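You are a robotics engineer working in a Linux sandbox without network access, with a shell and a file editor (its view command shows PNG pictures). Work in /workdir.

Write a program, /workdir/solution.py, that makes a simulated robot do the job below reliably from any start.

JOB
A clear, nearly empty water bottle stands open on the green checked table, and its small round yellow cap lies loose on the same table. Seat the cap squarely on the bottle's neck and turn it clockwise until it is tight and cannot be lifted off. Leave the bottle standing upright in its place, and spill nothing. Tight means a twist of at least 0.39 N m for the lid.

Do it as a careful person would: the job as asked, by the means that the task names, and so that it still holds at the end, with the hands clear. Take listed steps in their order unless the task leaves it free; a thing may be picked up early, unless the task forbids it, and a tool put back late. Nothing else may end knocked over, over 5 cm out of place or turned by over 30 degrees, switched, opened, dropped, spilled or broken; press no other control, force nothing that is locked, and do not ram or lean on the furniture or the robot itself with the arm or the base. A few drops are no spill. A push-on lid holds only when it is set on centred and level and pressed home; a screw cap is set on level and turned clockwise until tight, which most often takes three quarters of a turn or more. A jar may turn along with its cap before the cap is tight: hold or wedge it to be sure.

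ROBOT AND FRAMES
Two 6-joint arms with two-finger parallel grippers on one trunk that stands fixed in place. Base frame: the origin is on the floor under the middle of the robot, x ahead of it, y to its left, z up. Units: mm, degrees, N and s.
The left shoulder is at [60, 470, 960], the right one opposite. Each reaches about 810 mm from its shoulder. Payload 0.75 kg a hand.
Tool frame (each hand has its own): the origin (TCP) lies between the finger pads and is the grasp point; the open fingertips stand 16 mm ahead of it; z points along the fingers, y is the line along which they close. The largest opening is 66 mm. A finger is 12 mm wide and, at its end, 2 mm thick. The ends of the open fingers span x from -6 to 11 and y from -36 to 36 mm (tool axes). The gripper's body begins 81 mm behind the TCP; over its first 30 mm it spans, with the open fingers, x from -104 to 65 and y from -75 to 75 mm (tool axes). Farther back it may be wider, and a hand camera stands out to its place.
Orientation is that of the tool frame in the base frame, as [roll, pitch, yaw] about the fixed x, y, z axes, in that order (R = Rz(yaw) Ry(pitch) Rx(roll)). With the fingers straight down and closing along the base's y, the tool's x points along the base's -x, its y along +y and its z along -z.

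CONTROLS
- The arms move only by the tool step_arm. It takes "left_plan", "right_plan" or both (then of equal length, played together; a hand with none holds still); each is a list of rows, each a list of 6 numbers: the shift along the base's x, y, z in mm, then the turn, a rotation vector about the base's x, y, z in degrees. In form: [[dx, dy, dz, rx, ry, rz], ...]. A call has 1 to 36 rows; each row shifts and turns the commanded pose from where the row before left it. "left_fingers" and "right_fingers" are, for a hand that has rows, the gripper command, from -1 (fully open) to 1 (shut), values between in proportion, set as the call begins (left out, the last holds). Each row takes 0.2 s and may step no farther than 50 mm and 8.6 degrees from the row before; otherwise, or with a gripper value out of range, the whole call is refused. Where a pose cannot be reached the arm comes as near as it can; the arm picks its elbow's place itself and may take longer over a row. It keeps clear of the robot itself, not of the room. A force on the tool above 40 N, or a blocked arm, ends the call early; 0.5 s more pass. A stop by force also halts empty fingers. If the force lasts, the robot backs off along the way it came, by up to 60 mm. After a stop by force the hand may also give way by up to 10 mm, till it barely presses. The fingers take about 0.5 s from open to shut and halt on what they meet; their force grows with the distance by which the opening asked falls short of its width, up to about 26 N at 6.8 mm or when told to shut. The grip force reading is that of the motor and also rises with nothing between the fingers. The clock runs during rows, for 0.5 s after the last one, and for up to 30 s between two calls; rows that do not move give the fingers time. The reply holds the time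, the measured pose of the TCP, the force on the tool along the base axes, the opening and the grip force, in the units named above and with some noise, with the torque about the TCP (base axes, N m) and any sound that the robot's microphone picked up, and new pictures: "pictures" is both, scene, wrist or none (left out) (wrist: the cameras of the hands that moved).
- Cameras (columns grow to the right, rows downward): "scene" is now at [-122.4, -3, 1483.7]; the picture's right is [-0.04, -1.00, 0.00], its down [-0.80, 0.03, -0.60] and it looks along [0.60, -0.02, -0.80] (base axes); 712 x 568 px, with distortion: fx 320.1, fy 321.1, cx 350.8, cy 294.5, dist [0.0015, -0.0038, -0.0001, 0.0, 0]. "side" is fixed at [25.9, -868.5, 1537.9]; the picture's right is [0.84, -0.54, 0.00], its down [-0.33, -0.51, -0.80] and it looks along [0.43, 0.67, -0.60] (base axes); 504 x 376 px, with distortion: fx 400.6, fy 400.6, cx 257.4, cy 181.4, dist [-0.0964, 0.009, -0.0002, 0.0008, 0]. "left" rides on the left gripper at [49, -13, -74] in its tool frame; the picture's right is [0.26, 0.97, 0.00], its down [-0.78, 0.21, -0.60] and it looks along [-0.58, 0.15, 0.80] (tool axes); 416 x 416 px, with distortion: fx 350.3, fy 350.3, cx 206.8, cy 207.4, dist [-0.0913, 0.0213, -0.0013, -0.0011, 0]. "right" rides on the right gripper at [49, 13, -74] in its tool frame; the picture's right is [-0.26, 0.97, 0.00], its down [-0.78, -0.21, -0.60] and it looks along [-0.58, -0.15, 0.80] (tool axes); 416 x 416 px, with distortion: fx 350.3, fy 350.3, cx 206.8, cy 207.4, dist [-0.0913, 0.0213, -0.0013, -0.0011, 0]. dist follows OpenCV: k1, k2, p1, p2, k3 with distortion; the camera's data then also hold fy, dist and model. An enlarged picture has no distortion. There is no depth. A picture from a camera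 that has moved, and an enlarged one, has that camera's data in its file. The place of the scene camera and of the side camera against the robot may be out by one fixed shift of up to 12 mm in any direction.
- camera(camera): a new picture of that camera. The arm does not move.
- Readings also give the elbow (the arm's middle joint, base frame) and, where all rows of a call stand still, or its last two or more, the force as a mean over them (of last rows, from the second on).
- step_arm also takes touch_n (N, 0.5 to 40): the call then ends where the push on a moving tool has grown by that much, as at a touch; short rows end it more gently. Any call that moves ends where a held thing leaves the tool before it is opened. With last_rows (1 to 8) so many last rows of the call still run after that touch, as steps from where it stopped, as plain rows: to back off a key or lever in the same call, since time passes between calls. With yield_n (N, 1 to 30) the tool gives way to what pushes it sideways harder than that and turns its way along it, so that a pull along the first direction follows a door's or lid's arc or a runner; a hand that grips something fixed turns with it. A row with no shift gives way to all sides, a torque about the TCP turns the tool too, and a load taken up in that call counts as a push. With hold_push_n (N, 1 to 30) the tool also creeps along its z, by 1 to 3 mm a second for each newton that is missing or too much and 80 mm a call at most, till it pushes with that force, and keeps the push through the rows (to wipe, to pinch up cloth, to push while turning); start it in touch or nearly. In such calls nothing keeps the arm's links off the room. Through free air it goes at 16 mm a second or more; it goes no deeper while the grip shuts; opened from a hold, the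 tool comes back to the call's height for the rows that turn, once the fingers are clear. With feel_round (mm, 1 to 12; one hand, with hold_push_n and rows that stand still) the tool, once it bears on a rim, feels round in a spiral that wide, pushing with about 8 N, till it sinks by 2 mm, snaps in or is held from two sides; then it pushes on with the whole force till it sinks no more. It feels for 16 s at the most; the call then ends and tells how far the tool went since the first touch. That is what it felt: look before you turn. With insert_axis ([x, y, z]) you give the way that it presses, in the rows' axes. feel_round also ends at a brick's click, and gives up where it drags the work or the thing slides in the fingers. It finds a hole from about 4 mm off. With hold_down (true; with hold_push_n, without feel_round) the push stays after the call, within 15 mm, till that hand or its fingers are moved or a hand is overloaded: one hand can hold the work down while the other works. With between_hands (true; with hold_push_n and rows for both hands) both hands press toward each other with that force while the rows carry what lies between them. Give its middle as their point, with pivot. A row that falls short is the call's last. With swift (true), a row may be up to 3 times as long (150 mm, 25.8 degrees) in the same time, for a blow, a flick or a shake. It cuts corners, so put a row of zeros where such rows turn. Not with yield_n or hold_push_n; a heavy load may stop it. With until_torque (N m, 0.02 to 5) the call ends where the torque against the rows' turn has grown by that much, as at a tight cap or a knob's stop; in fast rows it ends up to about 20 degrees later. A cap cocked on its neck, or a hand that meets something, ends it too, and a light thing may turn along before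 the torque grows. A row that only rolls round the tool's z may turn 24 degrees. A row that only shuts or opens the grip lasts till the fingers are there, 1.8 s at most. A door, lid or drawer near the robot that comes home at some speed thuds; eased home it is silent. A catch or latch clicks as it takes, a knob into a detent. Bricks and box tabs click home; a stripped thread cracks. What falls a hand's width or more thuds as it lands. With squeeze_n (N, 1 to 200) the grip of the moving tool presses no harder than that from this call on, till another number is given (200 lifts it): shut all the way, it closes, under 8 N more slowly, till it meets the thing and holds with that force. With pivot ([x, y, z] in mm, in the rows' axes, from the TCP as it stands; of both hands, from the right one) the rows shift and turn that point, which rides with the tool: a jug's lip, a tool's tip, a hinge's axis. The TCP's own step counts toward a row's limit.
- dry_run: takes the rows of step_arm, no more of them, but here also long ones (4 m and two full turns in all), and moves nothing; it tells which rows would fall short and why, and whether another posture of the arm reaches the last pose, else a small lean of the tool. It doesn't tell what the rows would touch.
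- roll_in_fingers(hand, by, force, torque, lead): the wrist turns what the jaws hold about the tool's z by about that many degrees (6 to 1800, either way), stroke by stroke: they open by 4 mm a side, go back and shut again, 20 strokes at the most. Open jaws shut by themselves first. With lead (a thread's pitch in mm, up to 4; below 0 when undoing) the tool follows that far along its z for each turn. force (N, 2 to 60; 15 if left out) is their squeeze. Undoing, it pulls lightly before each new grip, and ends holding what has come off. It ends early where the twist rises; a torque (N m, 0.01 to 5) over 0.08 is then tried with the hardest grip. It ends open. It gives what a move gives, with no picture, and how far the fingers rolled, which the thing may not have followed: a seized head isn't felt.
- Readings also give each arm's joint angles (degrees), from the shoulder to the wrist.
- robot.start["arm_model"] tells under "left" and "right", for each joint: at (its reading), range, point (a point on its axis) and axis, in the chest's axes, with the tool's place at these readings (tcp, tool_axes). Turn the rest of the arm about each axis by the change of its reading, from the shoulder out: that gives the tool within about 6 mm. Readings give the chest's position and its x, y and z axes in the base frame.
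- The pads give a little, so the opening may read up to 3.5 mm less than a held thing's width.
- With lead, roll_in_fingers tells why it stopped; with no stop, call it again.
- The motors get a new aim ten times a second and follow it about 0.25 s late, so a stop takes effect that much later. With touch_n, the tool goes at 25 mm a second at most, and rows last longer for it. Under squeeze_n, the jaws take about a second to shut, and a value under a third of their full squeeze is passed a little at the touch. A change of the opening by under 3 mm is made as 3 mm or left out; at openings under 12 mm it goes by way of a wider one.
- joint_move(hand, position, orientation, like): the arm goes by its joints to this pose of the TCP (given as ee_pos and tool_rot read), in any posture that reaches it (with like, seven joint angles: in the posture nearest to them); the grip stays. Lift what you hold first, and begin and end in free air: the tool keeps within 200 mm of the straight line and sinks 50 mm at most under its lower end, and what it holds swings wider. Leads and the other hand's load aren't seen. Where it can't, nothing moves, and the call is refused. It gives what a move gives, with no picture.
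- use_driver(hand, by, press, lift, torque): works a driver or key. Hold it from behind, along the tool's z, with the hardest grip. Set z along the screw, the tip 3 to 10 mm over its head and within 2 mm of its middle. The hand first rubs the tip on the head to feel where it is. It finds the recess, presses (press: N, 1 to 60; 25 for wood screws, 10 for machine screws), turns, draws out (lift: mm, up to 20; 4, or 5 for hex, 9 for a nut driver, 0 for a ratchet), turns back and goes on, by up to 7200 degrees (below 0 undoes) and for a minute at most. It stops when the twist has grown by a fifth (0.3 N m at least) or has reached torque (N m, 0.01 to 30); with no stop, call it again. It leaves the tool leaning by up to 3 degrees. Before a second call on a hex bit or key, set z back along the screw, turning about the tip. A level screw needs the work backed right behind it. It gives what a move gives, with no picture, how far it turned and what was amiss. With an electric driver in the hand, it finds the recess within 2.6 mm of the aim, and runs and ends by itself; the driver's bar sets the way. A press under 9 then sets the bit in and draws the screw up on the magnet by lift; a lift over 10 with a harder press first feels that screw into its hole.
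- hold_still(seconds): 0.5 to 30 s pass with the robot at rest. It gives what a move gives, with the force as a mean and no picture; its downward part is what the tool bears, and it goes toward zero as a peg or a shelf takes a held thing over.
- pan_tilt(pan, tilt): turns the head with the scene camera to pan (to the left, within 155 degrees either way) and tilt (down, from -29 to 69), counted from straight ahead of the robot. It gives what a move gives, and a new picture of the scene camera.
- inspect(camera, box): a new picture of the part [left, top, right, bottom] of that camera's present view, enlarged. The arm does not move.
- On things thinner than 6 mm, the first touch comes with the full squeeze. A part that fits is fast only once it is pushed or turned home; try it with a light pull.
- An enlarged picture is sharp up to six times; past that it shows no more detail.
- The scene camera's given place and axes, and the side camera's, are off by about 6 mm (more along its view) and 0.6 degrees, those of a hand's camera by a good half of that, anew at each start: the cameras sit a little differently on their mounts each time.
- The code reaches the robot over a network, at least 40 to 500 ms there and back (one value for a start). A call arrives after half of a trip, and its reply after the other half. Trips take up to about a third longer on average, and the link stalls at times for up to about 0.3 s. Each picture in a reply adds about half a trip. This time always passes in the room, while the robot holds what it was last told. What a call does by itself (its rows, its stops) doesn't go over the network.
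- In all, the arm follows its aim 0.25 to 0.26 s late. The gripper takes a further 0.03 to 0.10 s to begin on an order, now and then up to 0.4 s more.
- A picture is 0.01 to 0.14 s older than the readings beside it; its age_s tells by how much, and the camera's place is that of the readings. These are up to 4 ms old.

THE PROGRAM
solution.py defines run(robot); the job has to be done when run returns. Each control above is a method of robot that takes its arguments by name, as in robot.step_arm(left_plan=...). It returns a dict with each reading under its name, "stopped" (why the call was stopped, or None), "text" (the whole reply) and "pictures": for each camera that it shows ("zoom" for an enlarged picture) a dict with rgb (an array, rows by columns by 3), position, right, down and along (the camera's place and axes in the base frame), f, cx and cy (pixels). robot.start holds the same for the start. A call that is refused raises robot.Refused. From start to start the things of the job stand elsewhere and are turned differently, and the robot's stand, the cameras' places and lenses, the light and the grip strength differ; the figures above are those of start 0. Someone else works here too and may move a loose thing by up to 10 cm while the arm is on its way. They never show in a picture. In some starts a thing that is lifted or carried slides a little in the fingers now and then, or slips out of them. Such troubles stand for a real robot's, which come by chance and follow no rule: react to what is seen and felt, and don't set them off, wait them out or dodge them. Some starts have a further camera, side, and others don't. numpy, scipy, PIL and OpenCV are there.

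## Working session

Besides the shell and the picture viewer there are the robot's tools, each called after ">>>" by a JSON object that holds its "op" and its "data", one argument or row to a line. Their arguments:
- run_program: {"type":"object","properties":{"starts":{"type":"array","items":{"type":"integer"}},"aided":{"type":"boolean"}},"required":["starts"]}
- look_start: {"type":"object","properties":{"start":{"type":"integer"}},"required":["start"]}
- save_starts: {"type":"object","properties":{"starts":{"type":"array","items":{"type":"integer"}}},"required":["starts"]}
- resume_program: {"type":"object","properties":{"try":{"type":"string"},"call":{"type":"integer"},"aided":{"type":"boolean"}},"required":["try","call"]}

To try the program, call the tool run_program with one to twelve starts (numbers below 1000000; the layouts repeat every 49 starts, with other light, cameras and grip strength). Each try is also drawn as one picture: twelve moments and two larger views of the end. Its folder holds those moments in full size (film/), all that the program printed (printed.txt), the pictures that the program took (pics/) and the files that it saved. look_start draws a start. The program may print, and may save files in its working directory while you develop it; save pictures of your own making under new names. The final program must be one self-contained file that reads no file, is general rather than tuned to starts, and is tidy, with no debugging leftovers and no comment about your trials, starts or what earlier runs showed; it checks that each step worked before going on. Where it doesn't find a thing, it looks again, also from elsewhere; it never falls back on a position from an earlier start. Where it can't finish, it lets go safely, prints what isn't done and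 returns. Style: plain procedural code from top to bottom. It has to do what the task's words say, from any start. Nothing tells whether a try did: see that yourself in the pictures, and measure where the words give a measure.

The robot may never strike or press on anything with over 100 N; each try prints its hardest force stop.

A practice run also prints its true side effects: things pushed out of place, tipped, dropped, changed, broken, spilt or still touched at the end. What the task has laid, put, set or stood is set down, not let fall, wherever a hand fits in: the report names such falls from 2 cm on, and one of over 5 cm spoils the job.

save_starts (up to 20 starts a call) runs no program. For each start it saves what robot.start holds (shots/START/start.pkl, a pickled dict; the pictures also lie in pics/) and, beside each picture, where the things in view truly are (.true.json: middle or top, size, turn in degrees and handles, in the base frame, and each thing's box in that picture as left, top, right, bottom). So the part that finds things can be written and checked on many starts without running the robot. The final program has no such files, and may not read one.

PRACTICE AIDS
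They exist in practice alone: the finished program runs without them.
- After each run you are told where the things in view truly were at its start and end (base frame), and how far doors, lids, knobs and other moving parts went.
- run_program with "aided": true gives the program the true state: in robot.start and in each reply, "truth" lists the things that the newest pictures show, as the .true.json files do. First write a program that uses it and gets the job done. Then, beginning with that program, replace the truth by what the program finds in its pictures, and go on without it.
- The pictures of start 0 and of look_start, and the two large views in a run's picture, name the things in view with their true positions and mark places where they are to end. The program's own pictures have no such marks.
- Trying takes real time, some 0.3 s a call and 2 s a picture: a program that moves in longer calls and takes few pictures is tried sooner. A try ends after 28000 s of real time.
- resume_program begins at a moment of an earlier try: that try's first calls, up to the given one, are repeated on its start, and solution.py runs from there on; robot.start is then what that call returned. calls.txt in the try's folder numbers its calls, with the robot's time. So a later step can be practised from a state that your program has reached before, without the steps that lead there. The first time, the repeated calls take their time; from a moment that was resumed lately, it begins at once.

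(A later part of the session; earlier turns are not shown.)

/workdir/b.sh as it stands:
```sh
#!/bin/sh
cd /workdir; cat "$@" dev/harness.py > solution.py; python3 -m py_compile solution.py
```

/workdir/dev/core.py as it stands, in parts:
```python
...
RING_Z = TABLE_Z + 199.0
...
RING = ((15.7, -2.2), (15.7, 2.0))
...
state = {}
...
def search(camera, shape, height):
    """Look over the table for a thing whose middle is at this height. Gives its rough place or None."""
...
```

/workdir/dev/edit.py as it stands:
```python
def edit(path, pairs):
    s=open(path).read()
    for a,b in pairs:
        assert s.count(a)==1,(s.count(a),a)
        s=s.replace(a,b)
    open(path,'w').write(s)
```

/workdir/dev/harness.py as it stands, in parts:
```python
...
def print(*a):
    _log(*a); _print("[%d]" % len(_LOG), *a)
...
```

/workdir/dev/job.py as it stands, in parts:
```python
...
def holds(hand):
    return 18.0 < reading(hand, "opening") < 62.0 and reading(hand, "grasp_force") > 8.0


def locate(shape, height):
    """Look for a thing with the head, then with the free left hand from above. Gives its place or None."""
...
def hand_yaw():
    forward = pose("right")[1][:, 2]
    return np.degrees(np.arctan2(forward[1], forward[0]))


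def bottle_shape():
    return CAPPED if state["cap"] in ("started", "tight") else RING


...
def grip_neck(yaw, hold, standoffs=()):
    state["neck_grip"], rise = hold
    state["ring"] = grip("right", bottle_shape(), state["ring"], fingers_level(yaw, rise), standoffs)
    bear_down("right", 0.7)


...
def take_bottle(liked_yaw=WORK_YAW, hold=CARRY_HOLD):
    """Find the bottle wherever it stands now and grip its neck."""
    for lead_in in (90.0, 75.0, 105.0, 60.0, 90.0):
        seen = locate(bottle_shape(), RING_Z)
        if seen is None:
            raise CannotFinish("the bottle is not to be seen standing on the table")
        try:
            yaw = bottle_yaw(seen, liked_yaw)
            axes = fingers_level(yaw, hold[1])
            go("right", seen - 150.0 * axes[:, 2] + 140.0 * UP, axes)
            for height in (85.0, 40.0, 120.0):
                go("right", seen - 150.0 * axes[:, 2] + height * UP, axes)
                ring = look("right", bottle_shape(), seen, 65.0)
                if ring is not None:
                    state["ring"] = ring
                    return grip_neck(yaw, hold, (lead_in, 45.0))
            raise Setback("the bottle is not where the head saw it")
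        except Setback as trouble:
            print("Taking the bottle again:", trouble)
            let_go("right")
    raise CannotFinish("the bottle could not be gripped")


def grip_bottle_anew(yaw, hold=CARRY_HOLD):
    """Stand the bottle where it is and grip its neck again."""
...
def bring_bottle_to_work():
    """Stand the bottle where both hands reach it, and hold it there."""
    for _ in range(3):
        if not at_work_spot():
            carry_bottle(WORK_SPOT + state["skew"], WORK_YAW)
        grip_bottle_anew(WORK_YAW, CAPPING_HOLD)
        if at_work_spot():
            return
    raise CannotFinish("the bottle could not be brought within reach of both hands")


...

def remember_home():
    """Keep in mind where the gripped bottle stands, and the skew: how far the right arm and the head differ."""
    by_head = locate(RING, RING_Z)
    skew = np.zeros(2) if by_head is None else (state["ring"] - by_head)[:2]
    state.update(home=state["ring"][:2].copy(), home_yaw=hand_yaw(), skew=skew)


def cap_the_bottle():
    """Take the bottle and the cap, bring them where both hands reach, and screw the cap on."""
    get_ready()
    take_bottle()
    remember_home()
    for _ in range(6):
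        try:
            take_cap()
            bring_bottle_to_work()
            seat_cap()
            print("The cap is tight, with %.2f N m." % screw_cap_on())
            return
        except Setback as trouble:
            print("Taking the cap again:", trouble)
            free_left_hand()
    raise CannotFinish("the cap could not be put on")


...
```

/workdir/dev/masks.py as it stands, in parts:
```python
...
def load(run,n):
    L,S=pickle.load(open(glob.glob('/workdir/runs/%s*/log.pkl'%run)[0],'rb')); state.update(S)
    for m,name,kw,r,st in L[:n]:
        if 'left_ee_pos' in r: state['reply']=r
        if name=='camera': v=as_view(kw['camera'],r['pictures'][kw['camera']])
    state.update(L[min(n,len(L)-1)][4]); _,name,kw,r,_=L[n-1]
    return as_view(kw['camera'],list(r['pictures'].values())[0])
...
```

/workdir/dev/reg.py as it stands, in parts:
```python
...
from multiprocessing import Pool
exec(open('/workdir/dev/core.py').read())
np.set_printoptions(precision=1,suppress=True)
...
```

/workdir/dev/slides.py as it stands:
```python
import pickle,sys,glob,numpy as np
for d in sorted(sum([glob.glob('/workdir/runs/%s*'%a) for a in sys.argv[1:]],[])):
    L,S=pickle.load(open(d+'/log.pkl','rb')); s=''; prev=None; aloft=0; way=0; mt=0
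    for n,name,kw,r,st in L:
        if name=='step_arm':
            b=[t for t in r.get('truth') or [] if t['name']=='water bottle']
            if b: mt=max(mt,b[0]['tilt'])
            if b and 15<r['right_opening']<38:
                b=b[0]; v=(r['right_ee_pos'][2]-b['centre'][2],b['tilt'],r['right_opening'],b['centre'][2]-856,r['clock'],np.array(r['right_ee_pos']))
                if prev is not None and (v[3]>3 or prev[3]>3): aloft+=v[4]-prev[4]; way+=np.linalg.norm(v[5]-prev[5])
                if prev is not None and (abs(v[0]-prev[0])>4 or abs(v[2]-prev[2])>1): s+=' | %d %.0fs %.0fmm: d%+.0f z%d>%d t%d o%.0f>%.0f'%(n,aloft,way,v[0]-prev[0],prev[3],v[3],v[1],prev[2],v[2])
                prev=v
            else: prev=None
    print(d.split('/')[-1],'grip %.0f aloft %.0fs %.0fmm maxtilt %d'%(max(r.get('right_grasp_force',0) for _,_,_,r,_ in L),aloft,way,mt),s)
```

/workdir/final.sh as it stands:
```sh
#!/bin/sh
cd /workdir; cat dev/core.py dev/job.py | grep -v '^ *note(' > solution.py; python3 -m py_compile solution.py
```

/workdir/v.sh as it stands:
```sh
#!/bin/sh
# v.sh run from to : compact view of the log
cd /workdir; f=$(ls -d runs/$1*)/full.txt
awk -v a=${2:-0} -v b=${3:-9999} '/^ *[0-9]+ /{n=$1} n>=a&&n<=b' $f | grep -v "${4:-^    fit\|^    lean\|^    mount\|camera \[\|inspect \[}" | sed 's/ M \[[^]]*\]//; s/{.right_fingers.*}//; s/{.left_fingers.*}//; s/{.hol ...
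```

```bash
cd /workdir && N=8 python3 dev/lapse.py 041; python3 dev/slides.py 041 | cut -c1-420; ./v.sh 041_start1363 84 103; ./v.sh 041_start1363 372 424 | cut -c1-170
```

```text
33 lapses;  vel xyz (mm/s) | shift of the middle in the hand xyz | tilt | opening
041_start17      371  v    3    8  -17 | d  -27   -3    4 | t 1 | 29>27
041_start696367   41  v    5   -7  -17 | d  -24    1    4 | t 1 | 30>21
041_start1363    129  v    6  -10  -16 | d  -19    1    2 | t 1 | 30>22
041_start17      316  v    4    9  -16 | d  -21   -4    0 | t 2 | 30>26
041_start696367   82  v    5   -8  -16 | d  -21    3    2 | t 2 | 29>20
041_start1363    575  v   27   -5  -13 | d  -36    2    1 | t 1 | 34>25
041_start123     390  v    9   13  -12 | d  -29   -2    3 | t 2 | 32>25
041_start123     292  v    4   16   -8 | d  -26   -1   -1 | t 0 | 32>23
041_start1363    634  v   24    0    1 | d  -27    0    0 | t 1 | 34>24
041_start123     414  v   15   -1    2 | d  -15    1   -3 | t 0 | 32>23
041_start1063    102  v    5    3   18 | d  -24   -1   -7 | t 0 | 30>18
041_start1363    242  v   -2    1   19 | d   -9    1   -1 | t 1 | 29>23
041_start696367  161  v    1    1   19 | d   -8    0    1 | t 0 | 30>26
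041_start1063    131  v    1    2   20 | d  -23    0   -9 | t 2 | 29>19
max dz 4.0 max tilt 4.0
041_start1063 grip 32 aloft 129s 928mm maxtilt 3  | 40 6s 19mm: d+1 z1>19 t1 o30>28 | 102 32s 202mm: d+24 z15>1 t0 o30>18 | 131 41s 299mm: d+23 z23>1 t2 o29>19 | 293 85s 688mm: d+5 z27>26 t0 o29>25 | 319 95s 718mm: d+9 z1>1 t0 o31>25 | 361 123s 906mm: d+6 z34>25 t2 o31>27
041_start123 grip 34 aloft 154s 1153mm maxtilt 2  | 45 6s 13mm: d+2 z1>12 t2 o29>27 | 117 41s 324mm: d+16 z0>1 t2 o29>21 | 292 98s 786mm: d+26 z20>1 t0 o32>23 | 339 117s 986mm: d+5 z23>14 t1 o32>29 | 357 119s 996mm: d+12 z1>1 t1 o32>24 | 390 127s 1051mm: d+29 z22>1 t2 o32>25 | 414 131s 1072mm: d+16 z6>6 t0 o32>23
041_start1363 grip 33 aloft 168s 1138mm maxtilt 4  | 97 15s 147mm: d+3 z27>22 t2 o25>23 | 129 30s 224mm: d+20 z12>5 t1 o30>22 | 212 63s 432mm: d+18 z10>4 t2 o30>20 | 242 77s 565mm: d+9 z23>11 t1 o29>23 | 519 140s 996mm: d+23 z1>2 t1 o32>25 | 545 145s 1020mm: d+15 z1>5 t1 o31>23 | 575 151s 1064mm: d+36 z16>1 t1 o34>25 | 602 151s 1064mm: d+28 z2>2 t1 o32>25 | 634 151s 1064mm: d+28 z1>1 t1 o34>24
041_start1383 grip 34 aloft 114s 968mm maxtilt 3  | 47 0s 0mm: d+18 z1>1 t2 o28>21 | 86 16s 165mm: d+4 z34>33 t2 o28>26 | 335 75s 658mm: d+3 z1>1 t0 o31>28
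041_start17 grip 32 aloft 144s 867mm maxtilt 4  | 62 2s 11mm: d+2 z1>9 t1 o30>28 | 243 79s 570mm: d+7 z36>29 t4 o31>26 | 270 90s 613mm: d+12 z1>4 t1 o30>25 | 294 93s 617mm: d+20 z1>1 t0 o29>26 | 316 100s 671mm: d+21 z16>3 t2 o30>26 | 342 103s 677mm: d+19 z1>1 t1 o30>25 | 371 115s 768mm: d+27 z23>1 t1 o29>27
041_start46 grip 34 aloft 97s 604mm maxtilt 3  | 238 96s 602mm: d+6 z16>4 t2 o31>25
041_start696367 grip 31 aloft 112s 823mm maxtilt 2  | 41 8s 43mm: d+24 z17>2 t1 o30>21 | 64 10s 58mm: d+10 z1>6 t1 o31>24 | 82 18s 113mm: d+22 z15>4 t2 o29>20 | 103 23s 134mm: d+4 z1>13 t1 o30>27 | 161 41s 255mm: d+8 z22>14 t0 o30>26
041_start999 grip 34 aloft 157s 1084mm maxtilt 3  | 106 41s 298mm: d+9 z1>9 t1 o30>24 | 107 43s 302mm: d+4 z9>1 t0 o24>22 | 125 43s 302mm: d+20 z1>1 t0 o30>21 | 178 90s 688mm: d+5 z25>15 t1 o29>26 | 294 105s 805mm: d+5 z28>20 t2 o30>27 | 319 113s 828mm: d+12 z1>1 t1 o31>25 | 364 131s 978mm: d+5 z28>25 t3 o32>29 | 387 137s 1000mm: d+13 z1>1 t0 o31>25
 84 72.6 R [562.0,111.8,962.4] q7 52.5 F [0.3,-1.0,-8.7] op 25.4/31.8 | bottle [564,98,876] y-135 t2 | lid [450,150,756] y-90 t0
 88 76.2 R [535.9,81.8,974.2] q7 46.2 F [20.2,19.8,-8.4] op 25.4/31.8 | bottle [538,68,888] y-131 t2 | lid [450,150,756] y-90 t0
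 92 80.0 R [513.7,54.3,980.1] q7 42.7 F [16.6,16.5,-8.8] op 25.4/32.1 | bottle [517,41,894] y-128 t3 | lid [450,150,756] y-90 t0
 93 81.8 R [508.6,51.5,969.0] q7 41.9 F [10.3,8.1,-3.4] op 25.4/32.4 | bottle [512,37,883] y-128 t2 | lid [450,150,756] y-90 t0
 97 85.4 R [485.3,23.1,967.4] q7 39.8 F [14.4,15.0,-9.8] op 23.0/32.0 | bottle [489,8,878] y-122 t2 | lid [450,150,756] y-90 t0
Gripping the bottle again: the bottle has slid in the fingers
101 87.3 R [484.2,22.0,968.2] q7 39.1 F [2.7,3.6,-0.3] op 23.0/32.0 | bottle [488,7,879] y-122 t2 | lid [450,150,756] y-90 t0
102 88.7 R [483.9,21.3,969.7] q7 38.4 F [4.4,5.0,2.0] op 23.0/32.1 | bottle [489,8,880] y-122 t3 | lid [450,150,756] y-90 t0
103 90.0 R [484.0,21.2,967.4] q7 37.7 F [1.7,1.9,5.1] op 23.0/31.7 | bottle [489,8,878] y-122 t3 | lid [450,150,756] y-90 t0
372 425.7 R [425.4,136.9,907.9] q7 25.4 F [-10.8,-15.0,13.9] op 50.3/30.6 | bottle [430,132,857] y-122 t0 | lid [430,132,960] y49 t0
373 427.1 R [425.3,136.5,907.9] q7 25.1 F [-10.0,-13.2,14.9] op 50.3/31.2 | bottle [430,131,857] y-122 t0 | lid [430,132,960] y49 t0
374 428.5 R [425.6,137.2,908.2] q7 24.9 F [-9.2,-11.8,16.6] op 50.3/31.0 | bottle [430,132,857] y-122 t1 | lid [430,133,960] y49 t1
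375 429.9 R [425.6,137.3,908.3] q7 24.8 F [-9.6,-12.9,17.7] op 50.3/31.3 | bottle [430,132,857] y-122 t1 | lid [430,134,960] y49 t1
376 430.9 R [425.7,137.2,908.2] q7 24.9 F [9.9,11.8,2.9] op 50.3/31.2 | bottle [430,132,857] y-122 t1 | lid [431,133,960] y49 t1
377 432.3 R [425.8,137.2,908.2] q7 24.9 F [-0.1,0.2,-0.3] op 65.5/0.1 | bottle [429,131,856] y-122 t0 | lid [429,131,960] y49 t0
378 433.9 R [424.3,143.1,906.5] q7 31.6 F [14.3,16.8,-11.2] op 65.5/0.1 | bottle [429,131,856] y-122 t0 | lid [429,131,960] y49 t0
379 435.4 R [428.3,145.4,930.9] q7 34.8 F [-1.8,-2.0,-8.7] op 65.5/0.0 | bottle [429,131,856] y-122 t0 | lid [429,131,960] y49 t0
380 436.6 R [429.7,145.6,935.9] q7 34.9 F [0.0,2.6,-8.9] op 65.5/0.0 | bottle [429,131,856] y-122 t0 | lid [429,131,960] y49 t0
381 437.8 R [429.0,145.9,940.9] q7 34.2 F [13.8,18.8,-8.0] op 65.5/0.0 | bottle [429,131,856] y-122 t0 | lid [429,131,960] y49 t0
382 439.0 R [427.2,144.9,937.2] q7 34.0 F [13.0,15.2,-9.0] op 65.5/0.1 | bottle [429,131,856] y-122 t0 | lid [429,131,960] y49 t0
 in hand [15.7 -0.4 -6.5]
385 441.6 R [427.0,145.0,937.2] q7 34.1 F [1.0,1.7,-4.9] op 65.5/0.1 | bottle [429,131,856] y-122 t0 | lid [429,131,960] y49 t0
386 443.8 R [427.2,145.1,937.7] q7 34.1 F [-0.1,0.7,-4.0] op 39.4/0.1 | bottle [429,131,856] y-122 t0 | lid [429,131,960] y49 t0
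387 445.5 R [427.2,145.2,937.7] q7 34.2 F [1.3,1.7,-0.4] op 29.2/32.1 | bottle [429,131,857] y-122 t0 | lid [429,131,960] y49 t0
388 447.3 R [427.3,144.9,937.8] q7 34.1 F [6.6,9.8,-0.7] op 29.2/32.4 | bottle [429,131,857] y-122 t0 | lid [429,131,960] y49 t0
389 449.5 R [427.0,144.2,951.3] q7 36.4 F [12.0,15.2,-10.8] op 29.2/32.0 | bottle [428,130,870] y-122 t1 | lid [429,131,974] y49 t1
392 453.0 R [459.8,135.8,972.3] q7 35.7 F [-10.7,-12.8,3.4] op 29.2/31.6 | bottle [463,124,891] y-125 t2 | lid [461,121,994] y46 t2
395 456.4 R [493.6,128.0,958.5] q7 38.8 F [-15.1,-18.0,3.3] op 29.2/32.1 | bottle [495,115,877] y-127 t1 | lid [494,114,981] y43 t1
398 459.7 R [527.7,120.5,958.4] q7 42.1 F [-18.0,-19.2,4.6] op 29.2/32.6 | bottle [528,112,877] y-130 t4 | lid [529,104,981] y41 t4
401 462.8 R [560.4,113.0,957.9] q7 53.4 F [-19.4,-19.7,4.6] op 29.2/32.4 | bottle [560,98,878] y-132 t0 | lid [561,98,982] y39 t0
404 464.5 R [560.0,113.2,954.1] q7 56.2 F [-12.2,-11.3,-0.2] op 29.2/32.3 | bottle [560,97,875] y-132 t1 | lid [561,99,978] y39 t1
407 466.4 R [560.7,111.1,950.7] q7 55.0 F [4.2,5.3,2.8] op 29.2/32.7 | bottle [560,95,871] y-132 t1 | lid [562,97,975] y39 t1
408 467.8 R [560.7,110.8,945.9] q7 53.9 F [3.1,3.3,3.5] op 29.2/32.2 | bottle [560,95,866] y-132 t1 | lid [562,96,970] y39 t1
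409 469.2 R [560.3,109.9,936.8] q7 52.7 F [-8.7,-8.4,6.2] op 29.2/31.9 | bottle [559,94,857] y-132 t2 | lid [561,96,961] y39 t2
410 470.6 R [560.1,109.7,936.8] q7 51.4 F [0.9,2.0,4.8] op 29.2/31.7 | bottle [560,94,857] y-132 t1 | lid [561,96,961] y39 t1
411 472.0 R [560.3,109.5,936.9] q7 50.6 F [-2.2,-1.7,6.9] op 29.2/32.2 | bottle [560,94,857] y-132 t1 | lid [561,95,960] y39 t1
412 472.9 R [559.9,110.2,936.7] q7 51.6 F [-11.2,-11.4,5.7] op 29.2/32.4 | bottle [560,94,857] y-131 t1 | lid [561,96,960] y39 t1
413 474.7 R [561.3,109.4,934.9] q7 51.1 F [0.4,-1.2,3.2] op 65.9/0.1 | bottle [558,93,856] y-131 t0 | lid [558,93,960] y39 t0
414 476.3 R [561.3,109.8,934.4] q7 51.1 F [0.2,-1.7,2.9] op 65.9/0.1 | bottle [558,93,856] y-131 t0 | lid [558,93,960] y39 t0
415 478.7 R [522.2,26.9,924.3] q7 33.8 F [16.7,14.0,-9.0] op 65.9/0.0 | bottle [558,93,856] y-131 t0 | lid [558,93,960] y39 t0
416 480.9 R [530.8,32.8,1081.6] q7 58.4 F [2.3,1.2,-5.3] op 65.9/0.0 | bottle [558,93,856] y-131 t0 | lid [558,93,960] y39 t0
417 484.9 R [416.9,-403.5,1126.7] q7 64.4 F [-10.0,6.4,-0.5] op 65.9/0.0 | bottle [558,93,856] y-131 t0 | lid [558,93,960] y39 t0
418 486.1 R [420.4,-404.3,1102.6] q7 60.0 F [1.1,-0.7,5.8] op 65.9/0.0 | bottle [558,93,856] y-131 t0 | lid [558,93,960] y39 t0
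419 pan_tilt [0,48]
Taking the bottle again: the right hand is empty
423 489.6 R [420.2,-404.0,1101.6] q7 60.0 F [-1.0,-1.4,3.7] op 65.9/0.1 | bottle [558,93,856] y-131 t0 | lid [558,93,960] y39 t0
424 490.8 R [420.4,-400.8,1100.5] q7 60.9 F [5.4,-4.0,1.1] op 65.9/0.1 | bottle [558,93,856] y-131 t0 | lid [558,93,960] y39 t0
```

```bash
cd /workdir && f=runs/041_start1363/full.txt; grep -n -A12 "pan_tilt" $f | grep "pan_tilt\|fit ring\|fit capped" | cut -c1-150 | head -24; python3 - <<'E'
import pickle,glob,numpy as np
for d in sorted(glob.glob('/workdir/runs/041*')+glob.glob('/workdir/runs/035*')):
    L,S=pickle.load(open(d+'/log.pkl','rb')); print(d[-14:],S['home'].round(),S['skew'].round(),S['ring'].round())
E
```

```text
8:  6 pan_tilt [0, 48]
12-    fit ring 603 0.37 [582.4  93.  937. ] 1.0
13-    fit ring 603 0.37 [582.4  93.  937. ] 1.0
20-    fit ring 1351 0.38 [555.8 105.  953. ] 1.0
68: 38 pan_tilt [0, 48]
72-    fit ring 281 0.59 [1486.   196.2  206.7] 0.68
73-    fit ring 281 0.59 [1486.   196.2  206.7] 0.68
75-    fit ring 269 0.56 [1564.8  205.8  143.7] 0.8
76-    fit ring 269 0.56 [1564.8  205.8  143.7] 0.8
78: 44 pan_tilt [10, 42]
82-    fit ring 261 0.58 [1596.1  186.4  103.6] 0.78
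83-    fit ring 261 0.58 [1596.1  186.4  103.6] 0.78
85-    fit ring 257 0.56 [1583.8  185.   113.8] 0.78
86-    fit ring 257 0.56 [1583.8  185.   113.8] 0.78
88: 50 pan_tilt [-10, 54]
92-    fit ring 309 0.59 [1479.6  212.6  227. ] 0.73
93-    fit ring 309 0.59 [1479.6  212.6  227. ] 0.73
95-    fit ring 305 0.57 [1353.2  194.9  327.8] 0.76
96-    fit ring 305 0.57 [1353.2  194.9  327.8] 0.76
142: 79 pan_tilt [0, 48]
152-    fit ring 3216 0.31 [555.3 105.2 960.5] 0.22
153-    fit ring 3035 0.34 [556.9 103.5 971.9] 0.75
326:188 pan_tilt [0, 48]
520:306 pan_tilt [0, 48]
/035_start1063 [333. -85.] [-19.   7.] [330. -83. 948.]
/035_start1107 [453. -34.] [ 36. -20.] [448. -27. 966.]
/035_start1135 [435.  46.] [10. -5.] [433.  51. 957.]
/035_start1186 [389. -37.] [-9.  2.] [394. -39. 956.]
/035_start1230 [ 332. -137.] [23. -2.] [ 332. -136.  958.]
/035_start1306 [ 524. -196.] [  9. -11.] [ 525. -191.  957.]
/035_start1363 [554. 106.] [-15.  16.] [552. 108. 954.]
/035_start1383 [601.  45.] [-24.  11.] [600.  46. 952.]
/035_start1446 [609. -49.] [ -9. -16.] [609. -42. 957.]
/035_start1473 [520.  52.] [-15.  -9.] [519.  56. 945.]
/035_start1566 [ 520. -117.] [-8. 14.] [ 519. -112.  950.]
s/035_start999 [549. -40.] [-20.  13.] [552. -34. 947.]
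/041_start1063 [333. -85.] [-20.   7.] [333. -75. 948.]
s/041_start123 [609. -49.] [  1. -12.] [609. -53. 960.]
/041_start1363 [555. 105.] [0. 0.] [565.  92. 949.]
/041_start1383 [602.  45.] [-21.   9.] [600.  45. 952.]
ns/041_start17 [ 497. -187.] [ 2. -2.] [ 501. -188.  951.]
ns/041_start46 [ 356. -103.] [3. 4.] [357. -99. 948.]
41_start696367 [405. -99.] [-10.   5.] [404. -97. 943.]
s/041_start999 [549. -40.] [-21.  13.] [549. -39. 947.]
```

```bash
cd /workdir && python3 - <<'E'
import sys; sys.path.insert(0,'/workdir/dev')
from edit import edit
edit('dev/job.py',[
('''    """Find the bottle wherever it stands now and grip its neck."""''',
 '''    """Find the bottle wherever it stands now and grip its neck. Gives the ring's place as the head last saw it."""'''),
('''                    state["ring"] = ring
                    return grip_neck(yaw, hold, (lead_in, 45.0))
''','''                    state["ring"] = ring
                    seen_again = search("scene", bottle_shape(), RING_Z)
                    grip_neck(yaw, hold, (lead_in, 45.0))
                    return seen if seen_again is None else seen_again
'''),
('''def remember_home():
    """Keep in mind where the gripped bottle stands, and the skew: how far the right arm and the head differ."""
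    by_head = locate(RING, RING_Z)
    skew = np.zeros(2) if by_head is None else (state["ring"] - by_head)[:2]
    state.update(home=state["ring"][:2].copy(), home_yaw=hand_yaw(), skew=skew)


''',''),
('''    take_bottle()
    remember_home()
''','''    by_head = take_bottle()
    # The right arm reads places a little off from where the head sees them: that is its skew.
    state.update(home=state["ring"][:2].copy(), home_yaw=hand_yaw(), skew=(state["ring"] - by_head)[:2])
'''),
('''    for _ in range(3):
        if np.linalg.norm(state["ring"][:2] - state["home"]) > 8.0:
            grip_bottle_anew(hand_yaw() if holds("right") else state["home_yaw"])
''','''    for _ in range(3):
        if np.linalg.norm(state["ring"][:2] - state["home"]) > 8.0:
            if holds("right"):
                grip_bottle_anew(hand_yaw())
            else:
                take_bottle(state["home_yaw"])
'''),
])
E
./b.sh dev/core.py dev/job.py; sed -n '/^def put_bottle_back/,/^def run/p' dev/job.py
```

```text
def put_bottle_back():
    """Stand the bottle where it was taken from, turned as it was, and see with the head that it is there."""
    if state["home"] is None:
        return
    for _ in range(3):
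        if np.linalg.norm(state["ring"][:2] - state["home"]) > 8.0:
            if holds("right"):
                grip_bottle_anew(hand_yaw())
            else:
                take_bottle(state["home_yaw"])
            carry_bottle(state["home"], state["home_yaw"])
        free_right_hand()
        seen = locate(bottle_shape(), RING_Z)
        if seen is None:
            raise CannotFinish("the bottle is not to be seen standing on the table")
        state["ring"][:2] = seen[:2] + state["skew"]
        miss = np.linalg.norm(state["ring"][:2] - state["home"])
        if miss < 20.0:
            print("The bottle stands in its place, within %.0f mm." % np.ceil(miss))
            return
    raise CannotFinish("the bottle stands %.0f mm from its place" % miss)


def run(robot):
```

```bash
cd /workdir && python3 - <<'E'
import sys; sys.path.insert(0,'/workdir/dev')
from edit import edit
edit('dev/job.py',[
('''            if holds("right"):
                grip_bottle_anew(hand_yaw())
            else:
                take_bottle(state["home_yaw"])
''','''            grip_bottle_anew(hand_yaw() if holds("right") else state["home_yaw"])
'''),
])
E
./b.sh dev/core.py dev/job.py; sed -n 66,82p runs/040_start696367/calls.txt | tr '\n' ';'; ls runs/040_start696367/pics | grep "right.png" | tr '\n' ' '; python3 - <<'E'
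import cv2,numpy as np,glob,json
fs=sorted(glob.glob('/workdir/runs/040_start696367/pics/*_right.png'))[-25:][4:11]
ims=[cv2.convertScaleAbs(cv2.imread(f)[20:260,40:340],alpha=1.5) for f in fs]
for f,i in zip(fs,ims): cv2.putText(i,f[-13:-4]+' age %.2f'%json.load(open(f[:-3]+'json'))['age_s'],(5,20),0,0.6,(0,255,255),2)
ims.append(np.zeros_like(ims[0]))
cv2.imwrite('/workdir/my/a.png',np.vstack([np.hstack(ims[:4]),np.hstack(ims[4:])]))
E
```

```text
66 68.2 s step_arm;67 68.2 s camera;68 68.3 s camera;69 68.4 s camera;70 68.5 s camera;71 68.6 s camera;72 69.4 s step_arm;73 69.4 s camera;74 69.5 s camera;75 69.6 s camera;76 69.7 s camera;77 69.8 s camera;78 70.6 s step_arm;79 70.6 s camera;80 70.7 s camera;81 70.8 s camera;82 70.9 s camera;080_right.png 081_right.png 082_right.png 083_right.png 084_right.png 086_right.png 087_right.png 088_right.png 089_right.png 090_right.png 092_right.png 093_right.png 094_right.png 095_right.png 096_right.png 098_right.png 099_right.png 100_right.png 101_right.png 103_right.png 105_right.png 106_right.png 107_right.png 108_right.png 109_right.png 
```

View /workdir/my/a.png

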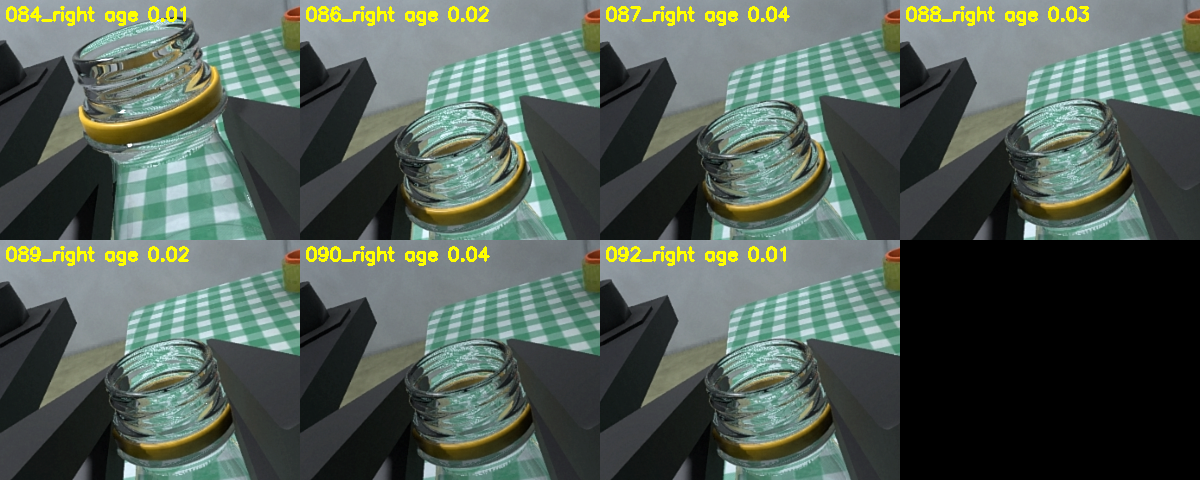

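```bash
cd /workdir && ./final.sh && awk 'length>120{print FILENAME":"NR": "length}' solution.py; md5sum solution.py; python3 -c "
print([s%49 for s in [949992, 737409, 590352, 491118, 408679, 298422, 401723, 141257, 932124, 491884, 853089, 804757,561333, 730461, 472116, 127338, 199349, 831810, 681156, 274688, 559018, 253847, 794883, 686884,72729, 134439, 905907, 929861, 513543, 555911, 572060, 964128, 807278, 940939, 742277, 120206,160054]])"
```

```text
2e1804f7c14153bf7c663a51e636de3e  solution.py
[29, 8, 0, 40, 19, 12, 21, 39, 46, 22, 48, 30, 38, 18, 1, 36, 17, 35, 7, 43, 26, 27, 5, 2, 13, 32, 44, 37, 23, 6, 34, 4, 3, 41, 25, 9, 20]
```

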